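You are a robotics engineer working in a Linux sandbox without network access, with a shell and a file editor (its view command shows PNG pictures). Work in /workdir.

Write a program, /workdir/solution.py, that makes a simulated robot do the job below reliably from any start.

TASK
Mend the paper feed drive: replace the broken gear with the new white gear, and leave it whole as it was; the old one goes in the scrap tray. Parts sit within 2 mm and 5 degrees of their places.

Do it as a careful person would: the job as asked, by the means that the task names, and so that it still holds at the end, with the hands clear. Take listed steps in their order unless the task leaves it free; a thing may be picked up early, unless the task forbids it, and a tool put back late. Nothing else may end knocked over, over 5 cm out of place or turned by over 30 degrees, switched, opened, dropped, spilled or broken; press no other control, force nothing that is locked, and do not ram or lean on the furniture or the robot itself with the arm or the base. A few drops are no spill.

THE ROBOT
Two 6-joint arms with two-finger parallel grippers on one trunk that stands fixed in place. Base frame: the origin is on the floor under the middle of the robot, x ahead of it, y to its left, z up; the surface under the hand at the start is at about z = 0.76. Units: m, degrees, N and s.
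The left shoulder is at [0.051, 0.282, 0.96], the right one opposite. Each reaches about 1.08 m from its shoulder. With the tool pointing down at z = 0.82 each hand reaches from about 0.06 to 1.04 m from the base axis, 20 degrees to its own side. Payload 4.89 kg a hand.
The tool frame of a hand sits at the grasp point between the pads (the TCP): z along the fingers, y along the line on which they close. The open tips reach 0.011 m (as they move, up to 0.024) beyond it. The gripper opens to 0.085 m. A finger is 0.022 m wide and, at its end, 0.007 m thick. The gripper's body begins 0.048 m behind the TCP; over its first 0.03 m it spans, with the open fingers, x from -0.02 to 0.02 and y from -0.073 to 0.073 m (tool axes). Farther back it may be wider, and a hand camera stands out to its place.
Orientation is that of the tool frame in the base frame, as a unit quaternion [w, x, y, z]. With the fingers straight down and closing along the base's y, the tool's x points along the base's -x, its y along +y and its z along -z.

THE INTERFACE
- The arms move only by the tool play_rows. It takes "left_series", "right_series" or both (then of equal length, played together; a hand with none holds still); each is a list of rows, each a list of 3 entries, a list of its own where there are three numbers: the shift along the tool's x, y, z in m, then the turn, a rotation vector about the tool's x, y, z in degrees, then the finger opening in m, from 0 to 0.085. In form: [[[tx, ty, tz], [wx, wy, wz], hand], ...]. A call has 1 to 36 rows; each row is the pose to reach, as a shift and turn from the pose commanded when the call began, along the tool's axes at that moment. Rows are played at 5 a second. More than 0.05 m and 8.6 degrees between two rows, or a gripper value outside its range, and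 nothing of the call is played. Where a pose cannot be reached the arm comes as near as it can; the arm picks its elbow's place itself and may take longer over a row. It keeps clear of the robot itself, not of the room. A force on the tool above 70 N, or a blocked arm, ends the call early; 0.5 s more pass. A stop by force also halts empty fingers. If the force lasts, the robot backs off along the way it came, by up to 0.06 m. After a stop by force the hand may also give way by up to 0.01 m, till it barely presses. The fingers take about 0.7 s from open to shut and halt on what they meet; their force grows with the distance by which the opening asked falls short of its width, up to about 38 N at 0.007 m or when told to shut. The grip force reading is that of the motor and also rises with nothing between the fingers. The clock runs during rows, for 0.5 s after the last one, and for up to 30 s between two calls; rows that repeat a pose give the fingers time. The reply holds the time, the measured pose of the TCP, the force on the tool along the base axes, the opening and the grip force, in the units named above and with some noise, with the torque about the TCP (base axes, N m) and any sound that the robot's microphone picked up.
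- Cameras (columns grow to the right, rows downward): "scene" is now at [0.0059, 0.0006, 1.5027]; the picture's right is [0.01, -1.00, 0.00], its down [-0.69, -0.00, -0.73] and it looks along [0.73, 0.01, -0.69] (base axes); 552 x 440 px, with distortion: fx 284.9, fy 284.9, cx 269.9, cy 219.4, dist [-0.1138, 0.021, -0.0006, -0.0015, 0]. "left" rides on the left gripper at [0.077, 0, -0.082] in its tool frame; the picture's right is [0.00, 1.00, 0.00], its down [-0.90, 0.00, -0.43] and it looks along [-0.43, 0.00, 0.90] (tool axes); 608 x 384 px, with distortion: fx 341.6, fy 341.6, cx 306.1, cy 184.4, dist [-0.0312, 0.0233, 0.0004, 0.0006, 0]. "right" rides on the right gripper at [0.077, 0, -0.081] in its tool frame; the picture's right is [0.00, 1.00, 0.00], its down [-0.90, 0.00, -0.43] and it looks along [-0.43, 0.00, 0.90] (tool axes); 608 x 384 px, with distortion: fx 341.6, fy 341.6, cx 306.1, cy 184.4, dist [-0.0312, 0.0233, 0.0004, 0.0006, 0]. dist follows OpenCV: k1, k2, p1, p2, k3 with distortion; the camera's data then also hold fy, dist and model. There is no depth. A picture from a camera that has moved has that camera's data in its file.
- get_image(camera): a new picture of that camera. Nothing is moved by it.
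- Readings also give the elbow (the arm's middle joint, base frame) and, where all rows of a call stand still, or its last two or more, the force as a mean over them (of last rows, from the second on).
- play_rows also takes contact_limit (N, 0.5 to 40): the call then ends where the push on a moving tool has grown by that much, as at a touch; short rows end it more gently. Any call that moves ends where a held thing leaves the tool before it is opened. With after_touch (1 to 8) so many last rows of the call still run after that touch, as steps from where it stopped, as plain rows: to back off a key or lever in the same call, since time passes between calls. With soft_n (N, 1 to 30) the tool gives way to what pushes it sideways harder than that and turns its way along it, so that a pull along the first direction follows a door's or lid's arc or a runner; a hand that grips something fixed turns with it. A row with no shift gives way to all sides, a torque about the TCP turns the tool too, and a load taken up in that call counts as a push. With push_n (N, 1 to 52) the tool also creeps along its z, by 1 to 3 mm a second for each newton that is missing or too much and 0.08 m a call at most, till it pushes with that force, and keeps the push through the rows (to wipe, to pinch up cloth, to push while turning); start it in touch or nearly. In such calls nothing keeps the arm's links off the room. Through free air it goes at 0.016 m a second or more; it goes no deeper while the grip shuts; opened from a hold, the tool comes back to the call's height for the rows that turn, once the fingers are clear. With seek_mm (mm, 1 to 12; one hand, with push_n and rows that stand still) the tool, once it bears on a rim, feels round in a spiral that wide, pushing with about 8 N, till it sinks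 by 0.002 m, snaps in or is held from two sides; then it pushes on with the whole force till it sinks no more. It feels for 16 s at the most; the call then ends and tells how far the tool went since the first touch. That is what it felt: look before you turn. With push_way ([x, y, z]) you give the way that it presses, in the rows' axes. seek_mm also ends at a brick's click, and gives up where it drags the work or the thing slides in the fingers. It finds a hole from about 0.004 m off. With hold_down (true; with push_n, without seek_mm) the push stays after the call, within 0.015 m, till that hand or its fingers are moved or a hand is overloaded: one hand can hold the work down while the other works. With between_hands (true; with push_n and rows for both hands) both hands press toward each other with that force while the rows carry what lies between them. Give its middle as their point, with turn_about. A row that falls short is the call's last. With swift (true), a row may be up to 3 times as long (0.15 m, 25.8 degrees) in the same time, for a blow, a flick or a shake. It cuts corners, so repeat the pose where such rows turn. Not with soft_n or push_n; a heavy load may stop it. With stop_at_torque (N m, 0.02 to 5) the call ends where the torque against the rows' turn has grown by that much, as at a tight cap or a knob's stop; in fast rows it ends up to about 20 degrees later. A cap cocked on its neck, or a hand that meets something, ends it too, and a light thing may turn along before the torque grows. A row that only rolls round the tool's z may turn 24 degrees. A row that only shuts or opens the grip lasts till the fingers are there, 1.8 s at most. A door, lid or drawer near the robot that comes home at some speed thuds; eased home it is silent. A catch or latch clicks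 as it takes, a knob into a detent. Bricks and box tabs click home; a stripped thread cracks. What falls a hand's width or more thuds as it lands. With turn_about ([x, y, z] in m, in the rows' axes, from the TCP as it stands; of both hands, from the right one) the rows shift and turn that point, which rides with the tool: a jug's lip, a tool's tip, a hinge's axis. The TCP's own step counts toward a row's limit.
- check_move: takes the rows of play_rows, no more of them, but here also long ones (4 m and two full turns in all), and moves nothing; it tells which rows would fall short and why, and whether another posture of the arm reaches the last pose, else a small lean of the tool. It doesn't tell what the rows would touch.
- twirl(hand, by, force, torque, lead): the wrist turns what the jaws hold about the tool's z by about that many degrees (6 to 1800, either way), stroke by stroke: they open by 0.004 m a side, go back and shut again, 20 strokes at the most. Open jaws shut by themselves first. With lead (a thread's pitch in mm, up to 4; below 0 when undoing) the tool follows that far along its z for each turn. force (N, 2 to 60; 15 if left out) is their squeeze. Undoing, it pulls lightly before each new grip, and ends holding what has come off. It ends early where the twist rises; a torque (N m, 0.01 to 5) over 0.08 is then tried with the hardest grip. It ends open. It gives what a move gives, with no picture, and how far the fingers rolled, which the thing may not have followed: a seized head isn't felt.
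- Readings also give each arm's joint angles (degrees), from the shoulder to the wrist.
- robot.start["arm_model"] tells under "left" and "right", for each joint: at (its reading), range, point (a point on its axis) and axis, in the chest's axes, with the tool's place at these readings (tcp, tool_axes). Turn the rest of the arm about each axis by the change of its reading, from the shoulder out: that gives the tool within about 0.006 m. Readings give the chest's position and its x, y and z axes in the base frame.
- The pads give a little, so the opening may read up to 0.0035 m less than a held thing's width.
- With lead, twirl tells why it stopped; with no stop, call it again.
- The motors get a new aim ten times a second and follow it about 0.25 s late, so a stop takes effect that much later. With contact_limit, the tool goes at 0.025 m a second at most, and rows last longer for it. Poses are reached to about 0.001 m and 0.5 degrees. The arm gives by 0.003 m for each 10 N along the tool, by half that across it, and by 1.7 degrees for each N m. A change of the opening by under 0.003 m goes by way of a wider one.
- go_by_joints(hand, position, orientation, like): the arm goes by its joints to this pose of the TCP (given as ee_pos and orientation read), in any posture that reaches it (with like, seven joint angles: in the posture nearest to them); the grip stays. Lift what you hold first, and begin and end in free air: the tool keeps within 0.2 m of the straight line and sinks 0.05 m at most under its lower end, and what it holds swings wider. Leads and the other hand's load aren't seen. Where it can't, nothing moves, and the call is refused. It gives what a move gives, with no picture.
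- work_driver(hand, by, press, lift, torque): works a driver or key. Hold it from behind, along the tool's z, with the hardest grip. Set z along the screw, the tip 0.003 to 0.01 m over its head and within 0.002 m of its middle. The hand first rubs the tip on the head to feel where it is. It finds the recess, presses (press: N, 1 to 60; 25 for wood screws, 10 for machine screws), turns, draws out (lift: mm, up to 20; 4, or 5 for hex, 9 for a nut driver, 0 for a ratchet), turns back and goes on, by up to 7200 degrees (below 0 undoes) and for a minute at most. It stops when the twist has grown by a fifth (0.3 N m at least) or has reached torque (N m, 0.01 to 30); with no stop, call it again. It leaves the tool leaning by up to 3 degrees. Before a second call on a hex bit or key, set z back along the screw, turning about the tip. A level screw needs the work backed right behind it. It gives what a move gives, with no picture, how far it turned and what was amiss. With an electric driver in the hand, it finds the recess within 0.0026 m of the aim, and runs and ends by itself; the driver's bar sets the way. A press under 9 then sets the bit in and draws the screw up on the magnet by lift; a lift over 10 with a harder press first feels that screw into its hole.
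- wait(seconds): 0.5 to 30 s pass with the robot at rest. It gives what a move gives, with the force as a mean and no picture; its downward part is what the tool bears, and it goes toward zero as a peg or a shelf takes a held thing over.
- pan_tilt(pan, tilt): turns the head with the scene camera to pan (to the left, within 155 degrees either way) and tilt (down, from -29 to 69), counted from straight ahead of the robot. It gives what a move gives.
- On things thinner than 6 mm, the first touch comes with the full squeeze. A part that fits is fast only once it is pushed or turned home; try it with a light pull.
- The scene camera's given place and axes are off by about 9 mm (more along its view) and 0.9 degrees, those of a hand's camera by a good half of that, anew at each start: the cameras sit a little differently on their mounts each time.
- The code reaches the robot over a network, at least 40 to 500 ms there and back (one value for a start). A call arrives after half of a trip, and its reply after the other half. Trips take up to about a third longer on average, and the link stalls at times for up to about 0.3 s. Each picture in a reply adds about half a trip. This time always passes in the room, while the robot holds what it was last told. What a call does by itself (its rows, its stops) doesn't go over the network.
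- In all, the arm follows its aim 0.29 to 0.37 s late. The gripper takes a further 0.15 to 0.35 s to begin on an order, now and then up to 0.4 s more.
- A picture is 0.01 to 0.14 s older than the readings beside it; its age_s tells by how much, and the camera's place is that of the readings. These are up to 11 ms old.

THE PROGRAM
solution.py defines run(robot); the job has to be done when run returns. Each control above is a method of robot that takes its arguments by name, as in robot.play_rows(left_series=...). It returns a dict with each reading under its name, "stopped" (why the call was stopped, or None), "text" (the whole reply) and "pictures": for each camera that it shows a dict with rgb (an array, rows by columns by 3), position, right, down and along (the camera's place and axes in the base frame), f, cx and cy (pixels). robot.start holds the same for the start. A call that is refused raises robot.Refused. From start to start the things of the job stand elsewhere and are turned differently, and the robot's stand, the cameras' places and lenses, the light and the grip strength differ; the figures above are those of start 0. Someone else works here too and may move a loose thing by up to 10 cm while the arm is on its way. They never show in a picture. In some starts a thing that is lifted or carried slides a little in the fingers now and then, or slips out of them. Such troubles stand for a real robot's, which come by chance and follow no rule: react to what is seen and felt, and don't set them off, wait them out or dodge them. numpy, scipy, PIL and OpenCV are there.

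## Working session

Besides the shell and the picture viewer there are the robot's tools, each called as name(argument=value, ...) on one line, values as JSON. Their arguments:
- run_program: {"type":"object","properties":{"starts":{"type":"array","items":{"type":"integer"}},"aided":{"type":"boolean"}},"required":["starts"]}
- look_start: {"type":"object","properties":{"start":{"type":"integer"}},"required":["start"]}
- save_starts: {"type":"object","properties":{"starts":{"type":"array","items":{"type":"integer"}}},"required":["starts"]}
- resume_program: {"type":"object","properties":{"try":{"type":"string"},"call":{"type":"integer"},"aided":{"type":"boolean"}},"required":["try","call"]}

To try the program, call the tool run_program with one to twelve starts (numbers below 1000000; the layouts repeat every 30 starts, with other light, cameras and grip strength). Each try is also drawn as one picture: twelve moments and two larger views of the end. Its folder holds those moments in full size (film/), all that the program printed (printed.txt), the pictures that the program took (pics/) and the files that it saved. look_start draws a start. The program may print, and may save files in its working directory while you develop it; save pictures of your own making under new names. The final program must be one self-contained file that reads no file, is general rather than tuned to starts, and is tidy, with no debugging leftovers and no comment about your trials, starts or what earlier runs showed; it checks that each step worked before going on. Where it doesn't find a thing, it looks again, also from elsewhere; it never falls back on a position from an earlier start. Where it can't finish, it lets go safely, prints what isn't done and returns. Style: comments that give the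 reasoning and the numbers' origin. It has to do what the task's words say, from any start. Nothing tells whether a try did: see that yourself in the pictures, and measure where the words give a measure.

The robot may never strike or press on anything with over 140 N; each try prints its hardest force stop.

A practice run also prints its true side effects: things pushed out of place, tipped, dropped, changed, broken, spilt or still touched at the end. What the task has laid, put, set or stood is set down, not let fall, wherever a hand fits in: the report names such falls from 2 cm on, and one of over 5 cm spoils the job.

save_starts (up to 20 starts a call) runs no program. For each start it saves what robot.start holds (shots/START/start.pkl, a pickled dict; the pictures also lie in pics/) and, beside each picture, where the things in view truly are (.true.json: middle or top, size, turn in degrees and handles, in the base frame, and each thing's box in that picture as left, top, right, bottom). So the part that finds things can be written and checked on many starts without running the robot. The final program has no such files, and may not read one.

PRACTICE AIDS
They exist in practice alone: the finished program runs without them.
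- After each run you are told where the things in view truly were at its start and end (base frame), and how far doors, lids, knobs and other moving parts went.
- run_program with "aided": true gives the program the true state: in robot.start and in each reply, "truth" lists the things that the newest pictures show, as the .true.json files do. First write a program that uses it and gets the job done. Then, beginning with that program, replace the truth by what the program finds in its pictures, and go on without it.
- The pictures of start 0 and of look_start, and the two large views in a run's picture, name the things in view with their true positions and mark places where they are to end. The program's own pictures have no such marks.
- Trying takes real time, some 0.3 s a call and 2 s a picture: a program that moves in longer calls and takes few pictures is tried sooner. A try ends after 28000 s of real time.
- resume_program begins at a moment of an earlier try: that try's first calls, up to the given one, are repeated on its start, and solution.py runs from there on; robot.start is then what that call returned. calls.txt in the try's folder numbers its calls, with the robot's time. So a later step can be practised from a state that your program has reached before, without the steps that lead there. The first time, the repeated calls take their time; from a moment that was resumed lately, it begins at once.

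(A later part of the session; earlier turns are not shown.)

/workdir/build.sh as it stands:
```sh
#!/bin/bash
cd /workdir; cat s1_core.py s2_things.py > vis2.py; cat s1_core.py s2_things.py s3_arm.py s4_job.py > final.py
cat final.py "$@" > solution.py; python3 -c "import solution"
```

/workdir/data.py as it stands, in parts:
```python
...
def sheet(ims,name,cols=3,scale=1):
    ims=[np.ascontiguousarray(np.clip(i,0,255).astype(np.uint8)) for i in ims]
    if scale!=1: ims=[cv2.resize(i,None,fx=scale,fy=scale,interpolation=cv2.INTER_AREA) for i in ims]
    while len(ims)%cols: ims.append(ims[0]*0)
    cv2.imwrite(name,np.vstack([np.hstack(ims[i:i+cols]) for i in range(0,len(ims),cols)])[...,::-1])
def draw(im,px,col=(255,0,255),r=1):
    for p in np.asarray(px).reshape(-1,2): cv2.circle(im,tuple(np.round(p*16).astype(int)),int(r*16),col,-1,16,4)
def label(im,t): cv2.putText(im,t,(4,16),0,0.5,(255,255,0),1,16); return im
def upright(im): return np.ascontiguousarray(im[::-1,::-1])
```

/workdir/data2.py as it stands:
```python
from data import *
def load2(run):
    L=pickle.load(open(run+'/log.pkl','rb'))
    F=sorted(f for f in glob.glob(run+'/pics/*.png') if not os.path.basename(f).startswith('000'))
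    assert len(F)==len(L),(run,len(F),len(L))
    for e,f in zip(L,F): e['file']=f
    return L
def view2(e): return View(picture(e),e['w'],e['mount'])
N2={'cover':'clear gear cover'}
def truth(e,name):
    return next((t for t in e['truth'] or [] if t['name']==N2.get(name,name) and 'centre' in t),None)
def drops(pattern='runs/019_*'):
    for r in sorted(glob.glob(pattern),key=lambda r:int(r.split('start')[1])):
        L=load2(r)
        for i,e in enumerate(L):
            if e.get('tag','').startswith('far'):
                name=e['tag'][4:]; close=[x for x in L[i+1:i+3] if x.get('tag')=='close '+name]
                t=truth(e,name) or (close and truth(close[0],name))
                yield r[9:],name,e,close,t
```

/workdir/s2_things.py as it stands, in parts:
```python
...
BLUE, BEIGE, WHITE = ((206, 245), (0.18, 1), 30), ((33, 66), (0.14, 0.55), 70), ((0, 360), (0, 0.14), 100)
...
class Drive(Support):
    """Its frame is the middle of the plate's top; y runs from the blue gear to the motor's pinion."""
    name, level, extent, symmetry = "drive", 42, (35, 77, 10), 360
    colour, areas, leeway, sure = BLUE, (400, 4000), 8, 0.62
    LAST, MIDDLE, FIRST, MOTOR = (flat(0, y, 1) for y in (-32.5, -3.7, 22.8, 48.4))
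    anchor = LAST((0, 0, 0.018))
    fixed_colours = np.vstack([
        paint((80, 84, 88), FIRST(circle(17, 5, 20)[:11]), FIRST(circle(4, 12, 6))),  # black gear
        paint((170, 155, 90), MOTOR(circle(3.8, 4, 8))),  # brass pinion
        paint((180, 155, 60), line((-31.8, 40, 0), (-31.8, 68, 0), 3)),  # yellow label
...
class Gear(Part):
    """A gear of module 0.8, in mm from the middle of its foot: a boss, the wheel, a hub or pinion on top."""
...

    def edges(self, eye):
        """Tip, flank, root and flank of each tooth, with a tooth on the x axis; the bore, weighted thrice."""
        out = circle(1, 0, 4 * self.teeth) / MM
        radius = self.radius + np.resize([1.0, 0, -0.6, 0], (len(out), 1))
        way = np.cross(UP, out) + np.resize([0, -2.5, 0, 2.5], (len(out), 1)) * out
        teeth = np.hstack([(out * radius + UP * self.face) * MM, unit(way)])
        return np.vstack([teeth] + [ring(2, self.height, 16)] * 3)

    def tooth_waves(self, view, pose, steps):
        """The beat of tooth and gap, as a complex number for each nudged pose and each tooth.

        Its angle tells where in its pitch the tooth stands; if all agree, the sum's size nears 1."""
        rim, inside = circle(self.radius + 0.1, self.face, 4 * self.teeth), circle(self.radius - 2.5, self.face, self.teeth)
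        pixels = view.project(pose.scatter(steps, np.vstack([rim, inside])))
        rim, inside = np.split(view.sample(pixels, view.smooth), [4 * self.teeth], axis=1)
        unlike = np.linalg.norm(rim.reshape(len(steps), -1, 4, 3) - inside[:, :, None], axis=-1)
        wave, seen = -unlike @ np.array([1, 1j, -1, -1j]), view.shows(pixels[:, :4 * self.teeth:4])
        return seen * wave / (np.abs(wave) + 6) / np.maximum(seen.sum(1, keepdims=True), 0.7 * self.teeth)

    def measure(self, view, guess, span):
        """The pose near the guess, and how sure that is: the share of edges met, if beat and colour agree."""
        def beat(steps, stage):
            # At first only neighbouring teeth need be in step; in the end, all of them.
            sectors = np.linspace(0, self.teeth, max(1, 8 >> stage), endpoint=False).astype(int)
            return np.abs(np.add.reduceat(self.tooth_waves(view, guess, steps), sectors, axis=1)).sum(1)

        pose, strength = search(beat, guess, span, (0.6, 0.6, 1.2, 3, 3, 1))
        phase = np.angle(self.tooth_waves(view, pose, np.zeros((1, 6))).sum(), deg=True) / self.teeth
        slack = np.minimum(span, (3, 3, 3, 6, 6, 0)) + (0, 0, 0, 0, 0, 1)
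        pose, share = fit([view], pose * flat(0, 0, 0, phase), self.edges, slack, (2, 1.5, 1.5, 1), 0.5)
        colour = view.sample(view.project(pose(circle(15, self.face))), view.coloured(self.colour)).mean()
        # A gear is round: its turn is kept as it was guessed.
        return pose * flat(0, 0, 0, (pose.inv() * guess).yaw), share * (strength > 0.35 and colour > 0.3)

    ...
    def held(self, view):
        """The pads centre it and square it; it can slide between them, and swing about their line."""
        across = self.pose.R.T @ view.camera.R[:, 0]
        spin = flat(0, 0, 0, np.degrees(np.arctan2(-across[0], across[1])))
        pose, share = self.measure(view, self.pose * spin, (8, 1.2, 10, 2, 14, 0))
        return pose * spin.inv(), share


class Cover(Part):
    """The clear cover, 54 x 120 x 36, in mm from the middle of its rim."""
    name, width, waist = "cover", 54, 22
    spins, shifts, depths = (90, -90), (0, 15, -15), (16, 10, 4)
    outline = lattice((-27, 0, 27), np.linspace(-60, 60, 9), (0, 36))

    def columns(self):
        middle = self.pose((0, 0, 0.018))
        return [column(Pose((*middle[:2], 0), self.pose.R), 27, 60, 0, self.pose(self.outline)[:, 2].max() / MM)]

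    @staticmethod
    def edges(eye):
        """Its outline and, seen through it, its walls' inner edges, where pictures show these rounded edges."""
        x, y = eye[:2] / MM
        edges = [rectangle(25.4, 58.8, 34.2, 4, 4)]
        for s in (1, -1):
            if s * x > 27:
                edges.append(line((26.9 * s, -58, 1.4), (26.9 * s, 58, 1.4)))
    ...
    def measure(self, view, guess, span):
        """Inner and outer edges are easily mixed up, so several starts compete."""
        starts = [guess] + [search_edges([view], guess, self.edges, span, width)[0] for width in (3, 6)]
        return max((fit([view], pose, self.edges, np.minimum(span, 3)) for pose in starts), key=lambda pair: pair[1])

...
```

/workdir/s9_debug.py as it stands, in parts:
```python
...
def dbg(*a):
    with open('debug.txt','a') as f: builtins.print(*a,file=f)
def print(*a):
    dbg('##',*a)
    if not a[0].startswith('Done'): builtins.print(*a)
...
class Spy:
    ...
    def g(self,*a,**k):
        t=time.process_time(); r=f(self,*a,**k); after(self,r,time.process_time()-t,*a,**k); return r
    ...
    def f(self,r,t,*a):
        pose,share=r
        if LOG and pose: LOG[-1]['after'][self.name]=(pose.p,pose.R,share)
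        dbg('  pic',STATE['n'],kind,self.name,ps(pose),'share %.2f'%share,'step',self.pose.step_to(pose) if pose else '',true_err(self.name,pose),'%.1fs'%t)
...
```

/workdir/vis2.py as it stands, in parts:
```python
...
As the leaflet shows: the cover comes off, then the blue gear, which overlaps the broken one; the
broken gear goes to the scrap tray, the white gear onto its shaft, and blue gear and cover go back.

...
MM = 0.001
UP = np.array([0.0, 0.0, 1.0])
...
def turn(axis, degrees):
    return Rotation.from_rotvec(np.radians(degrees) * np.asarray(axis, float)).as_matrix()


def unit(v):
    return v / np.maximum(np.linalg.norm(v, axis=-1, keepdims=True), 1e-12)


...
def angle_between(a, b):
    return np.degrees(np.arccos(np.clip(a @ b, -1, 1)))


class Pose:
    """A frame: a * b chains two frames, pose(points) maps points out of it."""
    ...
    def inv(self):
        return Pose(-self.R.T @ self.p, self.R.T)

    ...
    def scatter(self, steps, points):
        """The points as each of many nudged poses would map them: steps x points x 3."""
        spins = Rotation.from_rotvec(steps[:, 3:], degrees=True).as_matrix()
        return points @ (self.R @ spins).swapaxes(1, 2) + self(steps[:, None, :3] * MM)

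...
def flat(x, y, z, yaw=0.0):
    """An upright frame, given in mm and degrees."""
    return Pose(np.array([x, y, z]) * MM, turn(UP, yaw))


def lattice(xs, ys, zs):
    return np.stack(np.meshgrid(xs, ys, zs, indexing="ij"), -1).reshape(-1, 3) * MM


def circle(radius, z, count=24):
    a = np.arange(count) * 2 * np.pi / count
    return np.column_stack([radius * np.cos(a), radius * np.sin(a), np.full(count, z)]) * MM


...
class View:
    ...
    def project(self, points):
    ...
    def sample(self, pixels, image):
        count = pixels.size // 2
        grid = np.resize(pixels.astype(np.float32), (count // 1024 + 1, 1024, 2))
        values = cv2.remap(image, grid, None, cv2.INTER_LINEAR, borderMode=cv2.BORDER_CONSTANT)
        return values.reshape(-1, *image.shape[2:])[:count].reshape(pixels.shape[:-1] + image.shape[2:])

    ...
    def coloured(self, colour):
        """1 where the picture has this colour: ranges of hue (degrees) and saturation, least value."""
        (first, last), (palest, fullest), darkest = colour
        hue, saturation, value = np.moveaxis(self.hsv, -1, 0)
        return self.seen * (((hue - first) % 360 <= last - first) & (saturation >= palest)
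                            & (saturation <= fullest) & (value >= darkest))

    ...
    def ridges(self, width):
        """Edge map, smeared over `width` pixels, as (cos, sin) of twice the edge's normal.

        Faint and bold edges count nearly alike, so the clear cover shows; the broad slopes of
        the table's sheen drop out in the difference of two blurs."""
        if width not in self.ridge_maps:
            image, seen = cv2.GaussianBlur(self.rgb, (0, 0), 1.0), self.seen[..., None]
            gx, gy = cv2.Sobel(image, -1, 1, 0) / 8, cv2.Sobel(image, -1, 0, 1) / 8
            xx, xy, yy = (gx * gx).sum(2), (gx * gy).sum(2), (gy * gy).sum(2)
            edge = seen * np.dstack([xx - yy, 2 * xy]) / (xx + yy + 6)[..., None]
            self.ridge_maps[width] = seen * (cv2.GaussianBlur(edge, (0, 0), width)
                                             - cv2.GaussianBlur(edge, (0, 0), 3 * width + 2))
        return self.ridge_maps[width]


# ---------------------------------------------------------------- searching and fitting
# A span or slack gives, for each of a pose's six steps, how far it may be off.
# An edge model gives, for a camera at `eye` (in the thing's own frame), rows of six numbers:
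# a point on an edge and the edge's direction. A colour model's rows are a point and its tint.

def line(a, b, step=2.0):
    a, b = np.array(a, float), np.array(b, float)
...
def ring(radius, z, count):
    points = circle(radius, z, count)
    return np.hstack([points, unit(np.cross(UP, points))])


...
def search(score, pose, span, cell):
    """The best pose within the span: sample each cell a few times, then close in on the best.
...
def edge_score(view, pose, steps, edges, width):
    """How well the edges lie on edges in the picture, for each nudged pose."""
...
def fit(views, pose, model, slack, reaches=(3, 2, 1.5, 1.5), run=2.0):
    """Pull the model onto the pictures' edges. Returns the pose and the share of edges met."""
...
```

View /workdir/pics/z1.png

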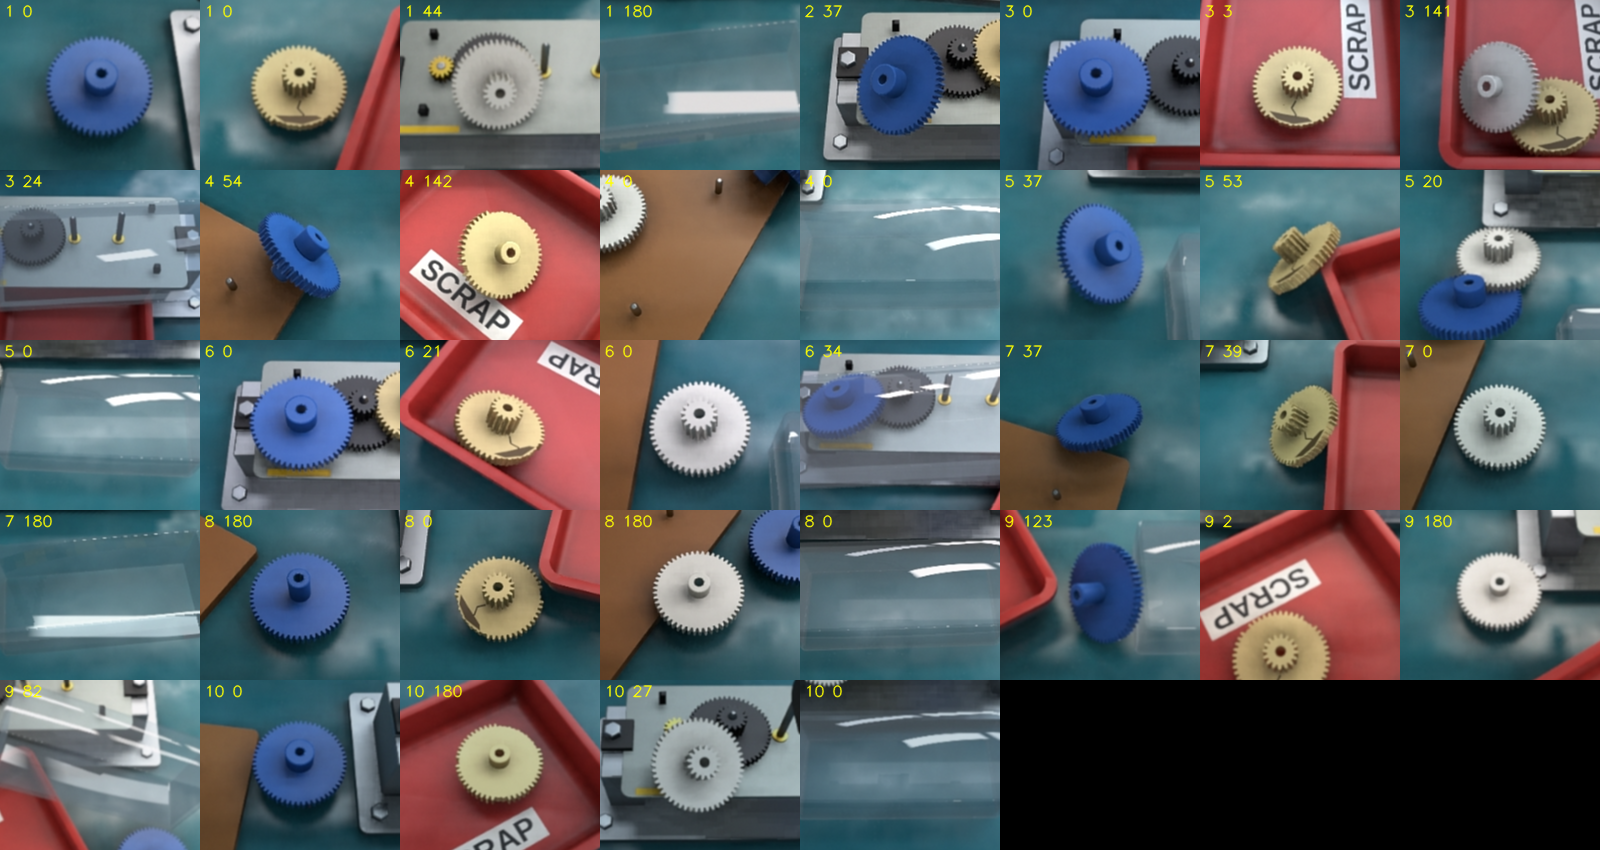

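```bash
cd /workdir && cat > z1.py <<'E'
from data2 import *
ims=[[],[],[]]
D=[d for d in drops() if d[3] and d[4] and d[1]!='cover']
for r,name,e,close,t in [D[i] for i in (2,3,7,9,12,18,24,27)]:
    v=view2(close[0]); u,w=v.project(np.array(t['centre'])).astype(int)
    im=cv2.GaussianBlur(v.rgb,(0,0),0.7); gx,gy=cv2.Sobel(im,-1,1,0)/8,cv2.Sobel(im,-1,0,1)/8
    xx,xy,yy=[cv2.GaussianBlur(a.sum(2),(0,0),1.8) for a in (gx*gx,gx*gy,gy*gy)]
    big=(xx+yy)/2+np.sqrt(((xx-yy)/2)**2+xy**2); small=xx+yy-big
    A=(xx+yy)/(xx+yy+100); B=small/(small+12+0.05*big)
    for k,m in enumerate((v.rgb,np.dstack([A]*3)*255,np.dstack([B]*3)*255)):
        ims[k].append(upright(cv2.getRectSubPix(m.astype(np.float32),(200,170),(float(u),float(w))).astype(np.uint8)))
sheet(sum(ims,[]),'pics/z1.png',8)
E
python3 z1.py
```

```text
(no output)
```

View /workdir/pics/z1.png

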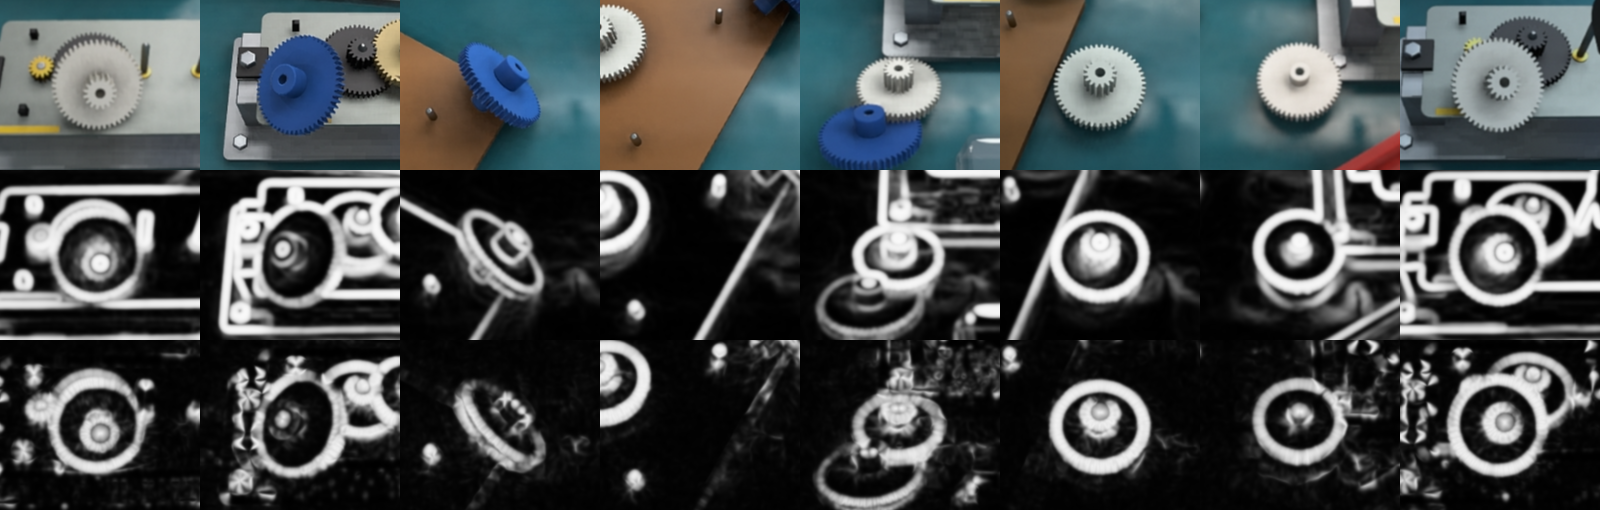

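```bash
cd /workdir && cat > edit.py <<'E'
def sub(f,*pairs):
    s=open(f).read()
    for a,b in pairs:
        assert s.count(a)==1,(f,a,s.count(a))
        s=s.replace(a,b)
    open(f,'w').write(s)
def between_marks(f,a,b,new):
    s=open(f).read(); i=s.index(a); j=s.index(b,i) if b else len(s)
    open(f,'w').write(s[:i]+new+s[j:])
E
python3 - <<'E'
import sys; sys.path.insert(0,'/workdir')
from edit import *
sub('s1_core.py',('''        return self.ridge_maps[width]
''','''        return self.ridge_maps[width]

    def roughness(self):
        """Near 1 where edges run every way within a few pixels, as on a row of teeth; 0 on plain edges."""
        gx, gy = cv2.Sobel(self.smooth, -1, 1, 0) / 8, cv2.Sobel(self.smooth, -1, 0, 1) / 8
        xx, xy, yy = (cv2.GaussianBlur(product.sum(2), (0, 0), 1.8) for product in (gx * gx, gx * gy, gy * gy))
        least = (xx + yy) / 2 - np.hypot((xx - yy) / 2, xy)
        return self.seen * least / (least + 12 + 0.05 * (xx + yy))
'''))
sub('s2_things.py',
('''    def edges(self, eye):
        """Tip, flank''','''    def side(self, eye):
        """The heights of the wheel's face and of the bore's end on the side that is turned to the eye."""
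        return (self.face, self.height) if eye[2] > self.waist * MM else (self.under, 0)

    def edges(self, eye):
        """Tip, flank'''),
('''        out = circle(1, 0, 4 * self.teeth) / MM
''','''        out, (face, end) = circle(1, 0, 4 * self.teeth) / MM, self.side(eye)
'''),
("(out * radius + UP * self.face) * MM","(out * radius + UP * face) * MM"),
("[ring(2, self.height, 16)] * 3","[ring(2, end, 16)] * 3"),
('''        rim, inside = circle(self.radius + 0.1, self.face, 4 * self.teeth), circle(self.radius - 2.5, self.face, self.teeth)
''','''        face, _ = self.side(pose.inv()(view.camera.p))
        rim, inside = circle(self.radius + 0.1, face, 4 * self.teeth), circle(self.radius - 2.5, face, self.teeth)
'''),
("pose(circle(15, self.face))","pose(circle(15, self.waist))"),
('''        return pose * spin.inv(), share
''','''        return pose * spin.inv(), share

    def identify(self, views, guess):
        """Its pose however it lies, given a point near its wheel: first the rough ring, then the single teeth."""
        rings = np.vstack([circle(self.radius - 0.3, 0, 24), circle(self.radius - 6, 0, 12)])
        maps = [np.dstack([view.roughness(), view.coloured(self.colour)]) for view in views]
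        blurred = [[cv2.GaussianBlur(each, (0, 0), width) for each in maps] for width in (3, 2, 1, 1, 1)]

        def ring_score(steps, stage):
            found = sum(view.sample(view.project(guess.scatter(steps, rings)), each)
                        for view, each in zip(views, blurred[stage]))
            return found[:, :24, 0].mean(1) + 0.5 * (found[:, 24:, 1] - found[:, 24:, 0]).mean(1)

        face, _ = search(ring_score, guess, (35, 35, 12, 60, 60, 0), (3, 3, 5, 12, 12, 1))
        view = min(views, key=lambda view: angle_between(unit(view.camera.p - face.p), face.R[:, 2]))
        self.dbg = face
        ways = face * flat(0, 0, -self.face), face * OVER * flat(0, 0, -self.under)
        self.both = [self.measure(view, pose, (2.5, 2.5, 4, 9, 9, 0)) for pose in ways]
        return max(self.both, key=lambda pair: pair[1])
'''))
sub('s1_core.py',('''def lattice(''','''OVER = Pose(R=turn((1, 0, 0), 180))


def lattice('''))
E
cat s1_core.py s2_things.py > vis2.py; cat > t_hunt.py <<'E'
from data2 import *
import time,sys
P={g.name:g for g in (Gear("blue gear", BLUE, 56, 13.2, 18, 27),Gear("broken gear", BEIGE, 50, 6.8, 11.7, 22), Gear("white gear", WHITE, 50, 6.8, 11.7, 22))}
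rng=np.random.default_rng(int(sys.argv[1])); ims=[]
for r,name,e,close,t in drops():
    if not close or not t or name=='cover': continue
    V=[view2(x) for x in close]; g=P[name]; t=truth(close[0],name) or t; c=np.array(t['centre'])
    guess=Pose((*(c[:2]+rng.uniform(-0.025,0.025,2)),0.817 if c[2]>0.8 else 0.776)); t0=time.time()
    p,share=g.identify(V,guess)
    boss=[edge_score(v,g.both[1][0],np.zeros((1,6)),ring(4.3,0,24),1)[0] for v in V]
    print(r.ljust(8),name[:5],len(V),'tilt %3d est %3.0f'%(t['tilt'],p.tilt),'err',(p((0,0,g.height/2*MM))-c)/MM,'shares %.2f %.2f'%(g.both[0][1],g.both[1][1]),'boss',np.array(boss),'%.1fs'%(time.time()-t0))
    v=V[0]; im=v.rgb.astype(np.uint8); draw(im,v.project(g.dbg(circle(g.radius,0,24))),(255,255,0),0.6); draw(im,v.project(p(g.edges(p.inv()(v.camera.p))[::4,:3])),r=0.6)
    u,w=v.project(c); ims.append(label(upright(cv2.getRectSubPix(im,(200,170),(float(u),float(w)))),'%s %s'%(r[5:],t['tilt'])))
sheet(ims,'pics/z1.png',8)
E
python3 t_hunt.py 0
```

```text
start1   blue  2 tilt   0 est   0 err [-1.18  0.11  0.6 ] shares 0.94 0.85 boss [0.16 0.27] 0.4s
start1   broke 2 tilt   0 est   1 err [-0.92  0.88  1.14] shares 0.91 0.75 boss [0.26 0.22] 0.3s
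start1   white 2 tilt  44 est  44 err [-1.12  0.54  0.27] shares 0.85 0.72 boss [ 0.33 -0.2 ] 0.3s
start2   blue  2 tilt  37 est 146 err [-1.1   1.55  3.65] shares 0.77 0.82 boss [ 0.16 -0.21] 0.3s
start3   blue  2 tilt   0 est   0 err [-1.16  0.91  0.56] shares 0.90 0.79 boss [0.24 0.21] 0.4s
start3   broke 2 tilt   3 est   3 err [ 0.03  0.98 -1.03] shares 0.91 0.72 boss [0.28 0.22] 0.4s
start3   white 2 tilt 141 est  36 err [-1.64  2.4   2.79] shares 0.76 0.76 boss [0.41 0.4 ] 0.3s
start4   blue  2 tilt  54 est 126 err [ 1.18 -2.54  1.97] shares 0.63 0.64 boss [ 0.04 -0.1 ] 0.3s
start4   broke 2 tilt 142 est 142 err [ 0.23 -0.28 -0.22] shares 0.77 0.92 boss [0.52 0.48] 0.3s
start4   white 2 tilt   0 est   0 err [-0.62  0.35 -0.04] shares 0.94 0.85 boss [0.08 0.21] 0.3s
start5   blue  2 tilt  37 est  36 err [-0.03 -0.37 -0.12] shares 0.93 0.82 boss [-0.21 -0.03] 0.3s
start5   broke 2 tilt  53 est  53 err [ 0.15 -0.46  0.52] shares 0.80 0.54 boss [-0.11 -0.27] 0.3s
start5   white 2 tilt  20 est  20 err [0.43 0.35 0.14] shares 0.92 0.75 boss [-0.04  0.16] 0.3s
start6   blue  2 tilt   0 est   0 err [ 0.23 -0.88  0.14] shares 0.89 0.79 boss [0.25 0.22] 0.3s
start6   broke 2 tilt  21 est  21 err [ 0.27 -0.44  0.  ] shares 0.92 0.80 boss [-0.17 -0.21] 0.3s
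start6   white 2 tilt   0 est   0 err [-0.44 -0.41 -0.14] shares 0.98 0.88 boss [0.26 0.17] 0.3s
start7   blue  2 tilt  37 est  37 err [ 1.02  0.15 -0.72] shares 0.97 0.85 boss [-0.04 -0.04] 0.3s
start7   broke 2 tilt  39 est  40 err [ 0.6  -0.22 -0.7 ] shares 0.85 0.70 boss [-0.31  0.28] 0.3s
start7   white 2 tilt   0 est   0 err [ 0.63 -0.25 -0.17] shares 1.00 0.84 boss [0.3  0.25] 0.4s
start8   blue  2 tilt 180 est   1 err [ 0.33 -0.7  -4.18] shares 0.88 0.88 boss [0.43 0.48] 0.3s
start8   broke 2 tilt   0 est   0 err [-0.44  0.11 -0.61] shares 0.87 0.75 boss [0.33 0.22] 0.3s
start8   white 2 tilt 180 est 180 err [0.48 0.16 0.41] shares 0.84 0.99 boss [0.41 0.4 ] 0.3s
start9   blue  2 tilt 123 est 123 err [ 0.91 -0.13 -0.87] shares 0.00 0.65 boss [0.39 0.39] 0.3s
start9   broke 2 tilt   2 est   2 err [ 0.64  0.29 -0.33] shares 0.91 0.77 boss [0.22 0.26] 0.3s
start9   white 2 tilt 180 est 180 err [1.08 0.2  0.57] shares 0.78 0.95 boss [0.45 0.5 ] 0.3s
start10  blue  2 tilt   0 est   0 err [-0.16  0.58  0.86] shares 0.92 0.78 boss [0.25 0.33] 0.3s
start10  broke 2 tilt 180 est 180 err [-0.21  0.44 -0.07] shares 0.76 0.93 boss [0.43 0.45] 0.3s
start10  white 2 tilt  27 est  28 err [-0.44  0.45  0.06] shares 0.98 0.83 boss [ 0.28 -0.04] 0.3s
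```

```bash
cd /workdir && python3 - <<'E'
s=open('t_hunt.py').read()
s=s.replace("""boss=[edge_score(v,g.both[1][0],np.zeros((1,6)),ring(4.3,0,24),1)[0] for v in V]""","""f=lambda k,rs:np.mean([search(lambda st,_:edge_score(v,g.both[k][0],st,rs,1),g.both[k][0],(1,1,0,0,0,0),1)[1] for v in V])
    boss=[f(0,ring(2,g.height,16)),f(1,ring(2,0,16)),f(1,ring(4.3,0,24)),f(0,ring(7,g.height,24))]+[fit(V,g.both[k][0],lambda eye:rs,(1,1,0.5,0,0,0),(2,1.5,1),0.5)[1] for k,rs in ((0,ring(2,g.height,24)),(1,ring(2,0,24)),(1,np.vstack([ring(2,0,16),ring(4.3,0,32)])))]""")
s=s.replace("""'err',(p((0,0,g.height/2*MM))-c)/MM,""","")
open('t_hunt2.py','w').write(s)
E
python3 t_hunt2.py 0 | sort -k5 -n
```

```text
start1   blue  2 tilt   0 est   0 shares 0.94 0.85 boss [0.76 0.76 0.39 0.35 0.88 0.15 0.25] 0.4s
start1   broke 2 tilt   0 est   1 shares 0.91 0.75 boss [0.78 0.78 0.41 0.13 0.69 0.21 0.26] 0.4s
start10  blue  2 tilt   0 est   0 shares 0.92 0.78 boss [0.75 0.75 0.39 0.39 0.77 0.1  0.25] 0.4s
start3   blue  2 tilt   0 est   0 shares 0.90 0.79 boss [0.77 0.77 0.34 0.36 0.73 0.19 0.31] 0.4s
start4   white 2 tilt   0 est   0 shares 0.94 0.85 boss [0.78 0.78 0.35 0.13 0.77 0.25 0.3 ] 0.4s
start6   blue  2 tilt   0 est   0 shares 0.89 0.79 boss [0.76 0.76 0.37 0.44 0.67 0.15 0.29] 0.5s
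start6   white 2 tilt   0 est   0 shares 0.98 0.88 boss [0.79 0.79 0.33 0.14 0.81 0.29 0.21] 0.4s
start7   white 2 tilt   0 est   0 shares 1.00 0.84 boss [0.79 0.79 0.38 0.14 0.88 0.15 0.25] 0.4s
start8   broke 2 tilt   0 est   0 shares 0.87 0.75 boss [0.78 0.78 0.36 0.23 0.73 0.42 0.38] 0.4s
start9   broke 2 tilt   2 est   2 shares 0.91 0.77 boss [0.79 0.78 0.34 0.12 1.   0.56 0.25] 0.4s
start3   broke 2 tilt   3 est   3 shares 0.91 0.72 boss [0.79 0.78 0.4  0.18 0.79 0.17 0.24] 0.4s
start5   white 2 tilt  20 est  20 shares 0.92 0.75 boss [0.68 0.39 0.53 0.28 0.92 0.35 0.32] 0.4s
start6   broke 2 tilt  21 est  21 shares 0.92 0.80 boss [0.7  0.05 0.47 0.27 1.   0.54 0.33] 0.4s
start10  white 2 tilt  27 est  28 shares 0.98 0.83 boss [0.77 0.43 0.4  0.17 1.   0.42 0.19] 0.4s
start2   blue  2 tilt  37 est 146 shares 0.77 0.82 boss [0.75 0.76 0.3  0.42 0.79 0.5  0.33] 0.5s
start5   blue  2 tilt  37 est  36 shares 0.93 0.82 boss [0.53 0.1  0.29 0.39 1.   0.35 0.21] 0.4s
start7   blue  2 tilt  37 est  37 shares 0.97 0.85 boss [0.53 0.16 0.28 0.47 1.   0.4  0.32] 0.4s
start7   broke 2 tilt  39 est  40 shares 0.85 0.70 boss [0.69 0.43 0.22 0.23 0.92 0.38 0.31] 0.4s
start1   white 2 tilt  44 est  44 shares 0.85 0.72 boss [0.76 0.43 0.42 0.21 1.   0.31 0.22] 0.4s
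start5   broke 2 tilt  53 est  53 shares 0.80 0.54 boss [0.48 0.07 0.18 0.29 0.96 0.35 0.4 ] 0.4s
start4   blue  2 tilt  54 est 126 shares 0.63 0.64 boss [0.2  0.08 0.01 0.42 0.96 0.21 0.14] 0.5s
start9   blue  2 tilt 123 est 123 shares 0.00 0.65 boss [0.25 0.67 0.48 0.22 0.25 0.83 0.62] 0.4s
start3   white 2 tilt 141 est  36 shares 0.76 0.76 boss [0.74 0.74 0.48 0.24 0.56 0.9  0.68] 0.4s
start4   broke 2 tilt 142 est 142 shares 0.77 0.92 boss [0.41 0.68 0.53 0.22 0.35 0.85 0.62] 0.4s
start10  broke 2 tilt 180 est 180 shares 0.76 0.93 boss [0.76 0.76 0.45 0.16 0.58 0.9  0.49] 0.4s
start8   blue  2 tilt 180 est   1 shares 0.88 0.88 boss [0.73 0.74 0.47 0.17 0.42 0.65 0.75] 0.4s
start8   white 2 tilt 180 est 180 shares 0.84 0.99 boss [0.77 0.77 0.46 0.13 0.38 0.77 0.48] 0.4s
start9   white 2 tilt 180 est 180 shares 0.78 0.95 boss [0.76 0.76 0.52 0.13 0.15 1.   0.51] 0.4s
```

```bash
cd /workdir && python3 - <<'E'
import sys; sys.path.insert(0,'/workdir')
from data2 import *
ims=[]
for r,name,e,close,t in drops():
    if name=='cover' and r in('start1','start3','start7','start9','start8'):
        for x in [e]+close:
            v=view2(x); u,w=v.project(np.array(t['centre']))
            ims.append(label(upright(cv2.getRectSubPix(v.rgb,(400,300),(float(u),float(w))).astype(np.uint8)),'%s %s'%(r,t['tilt'])))
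sheet([ims[i+3*j] for i in range(3) for j in range(5)],'pics/z1.png',5)
E
```

```text
(no output)
```

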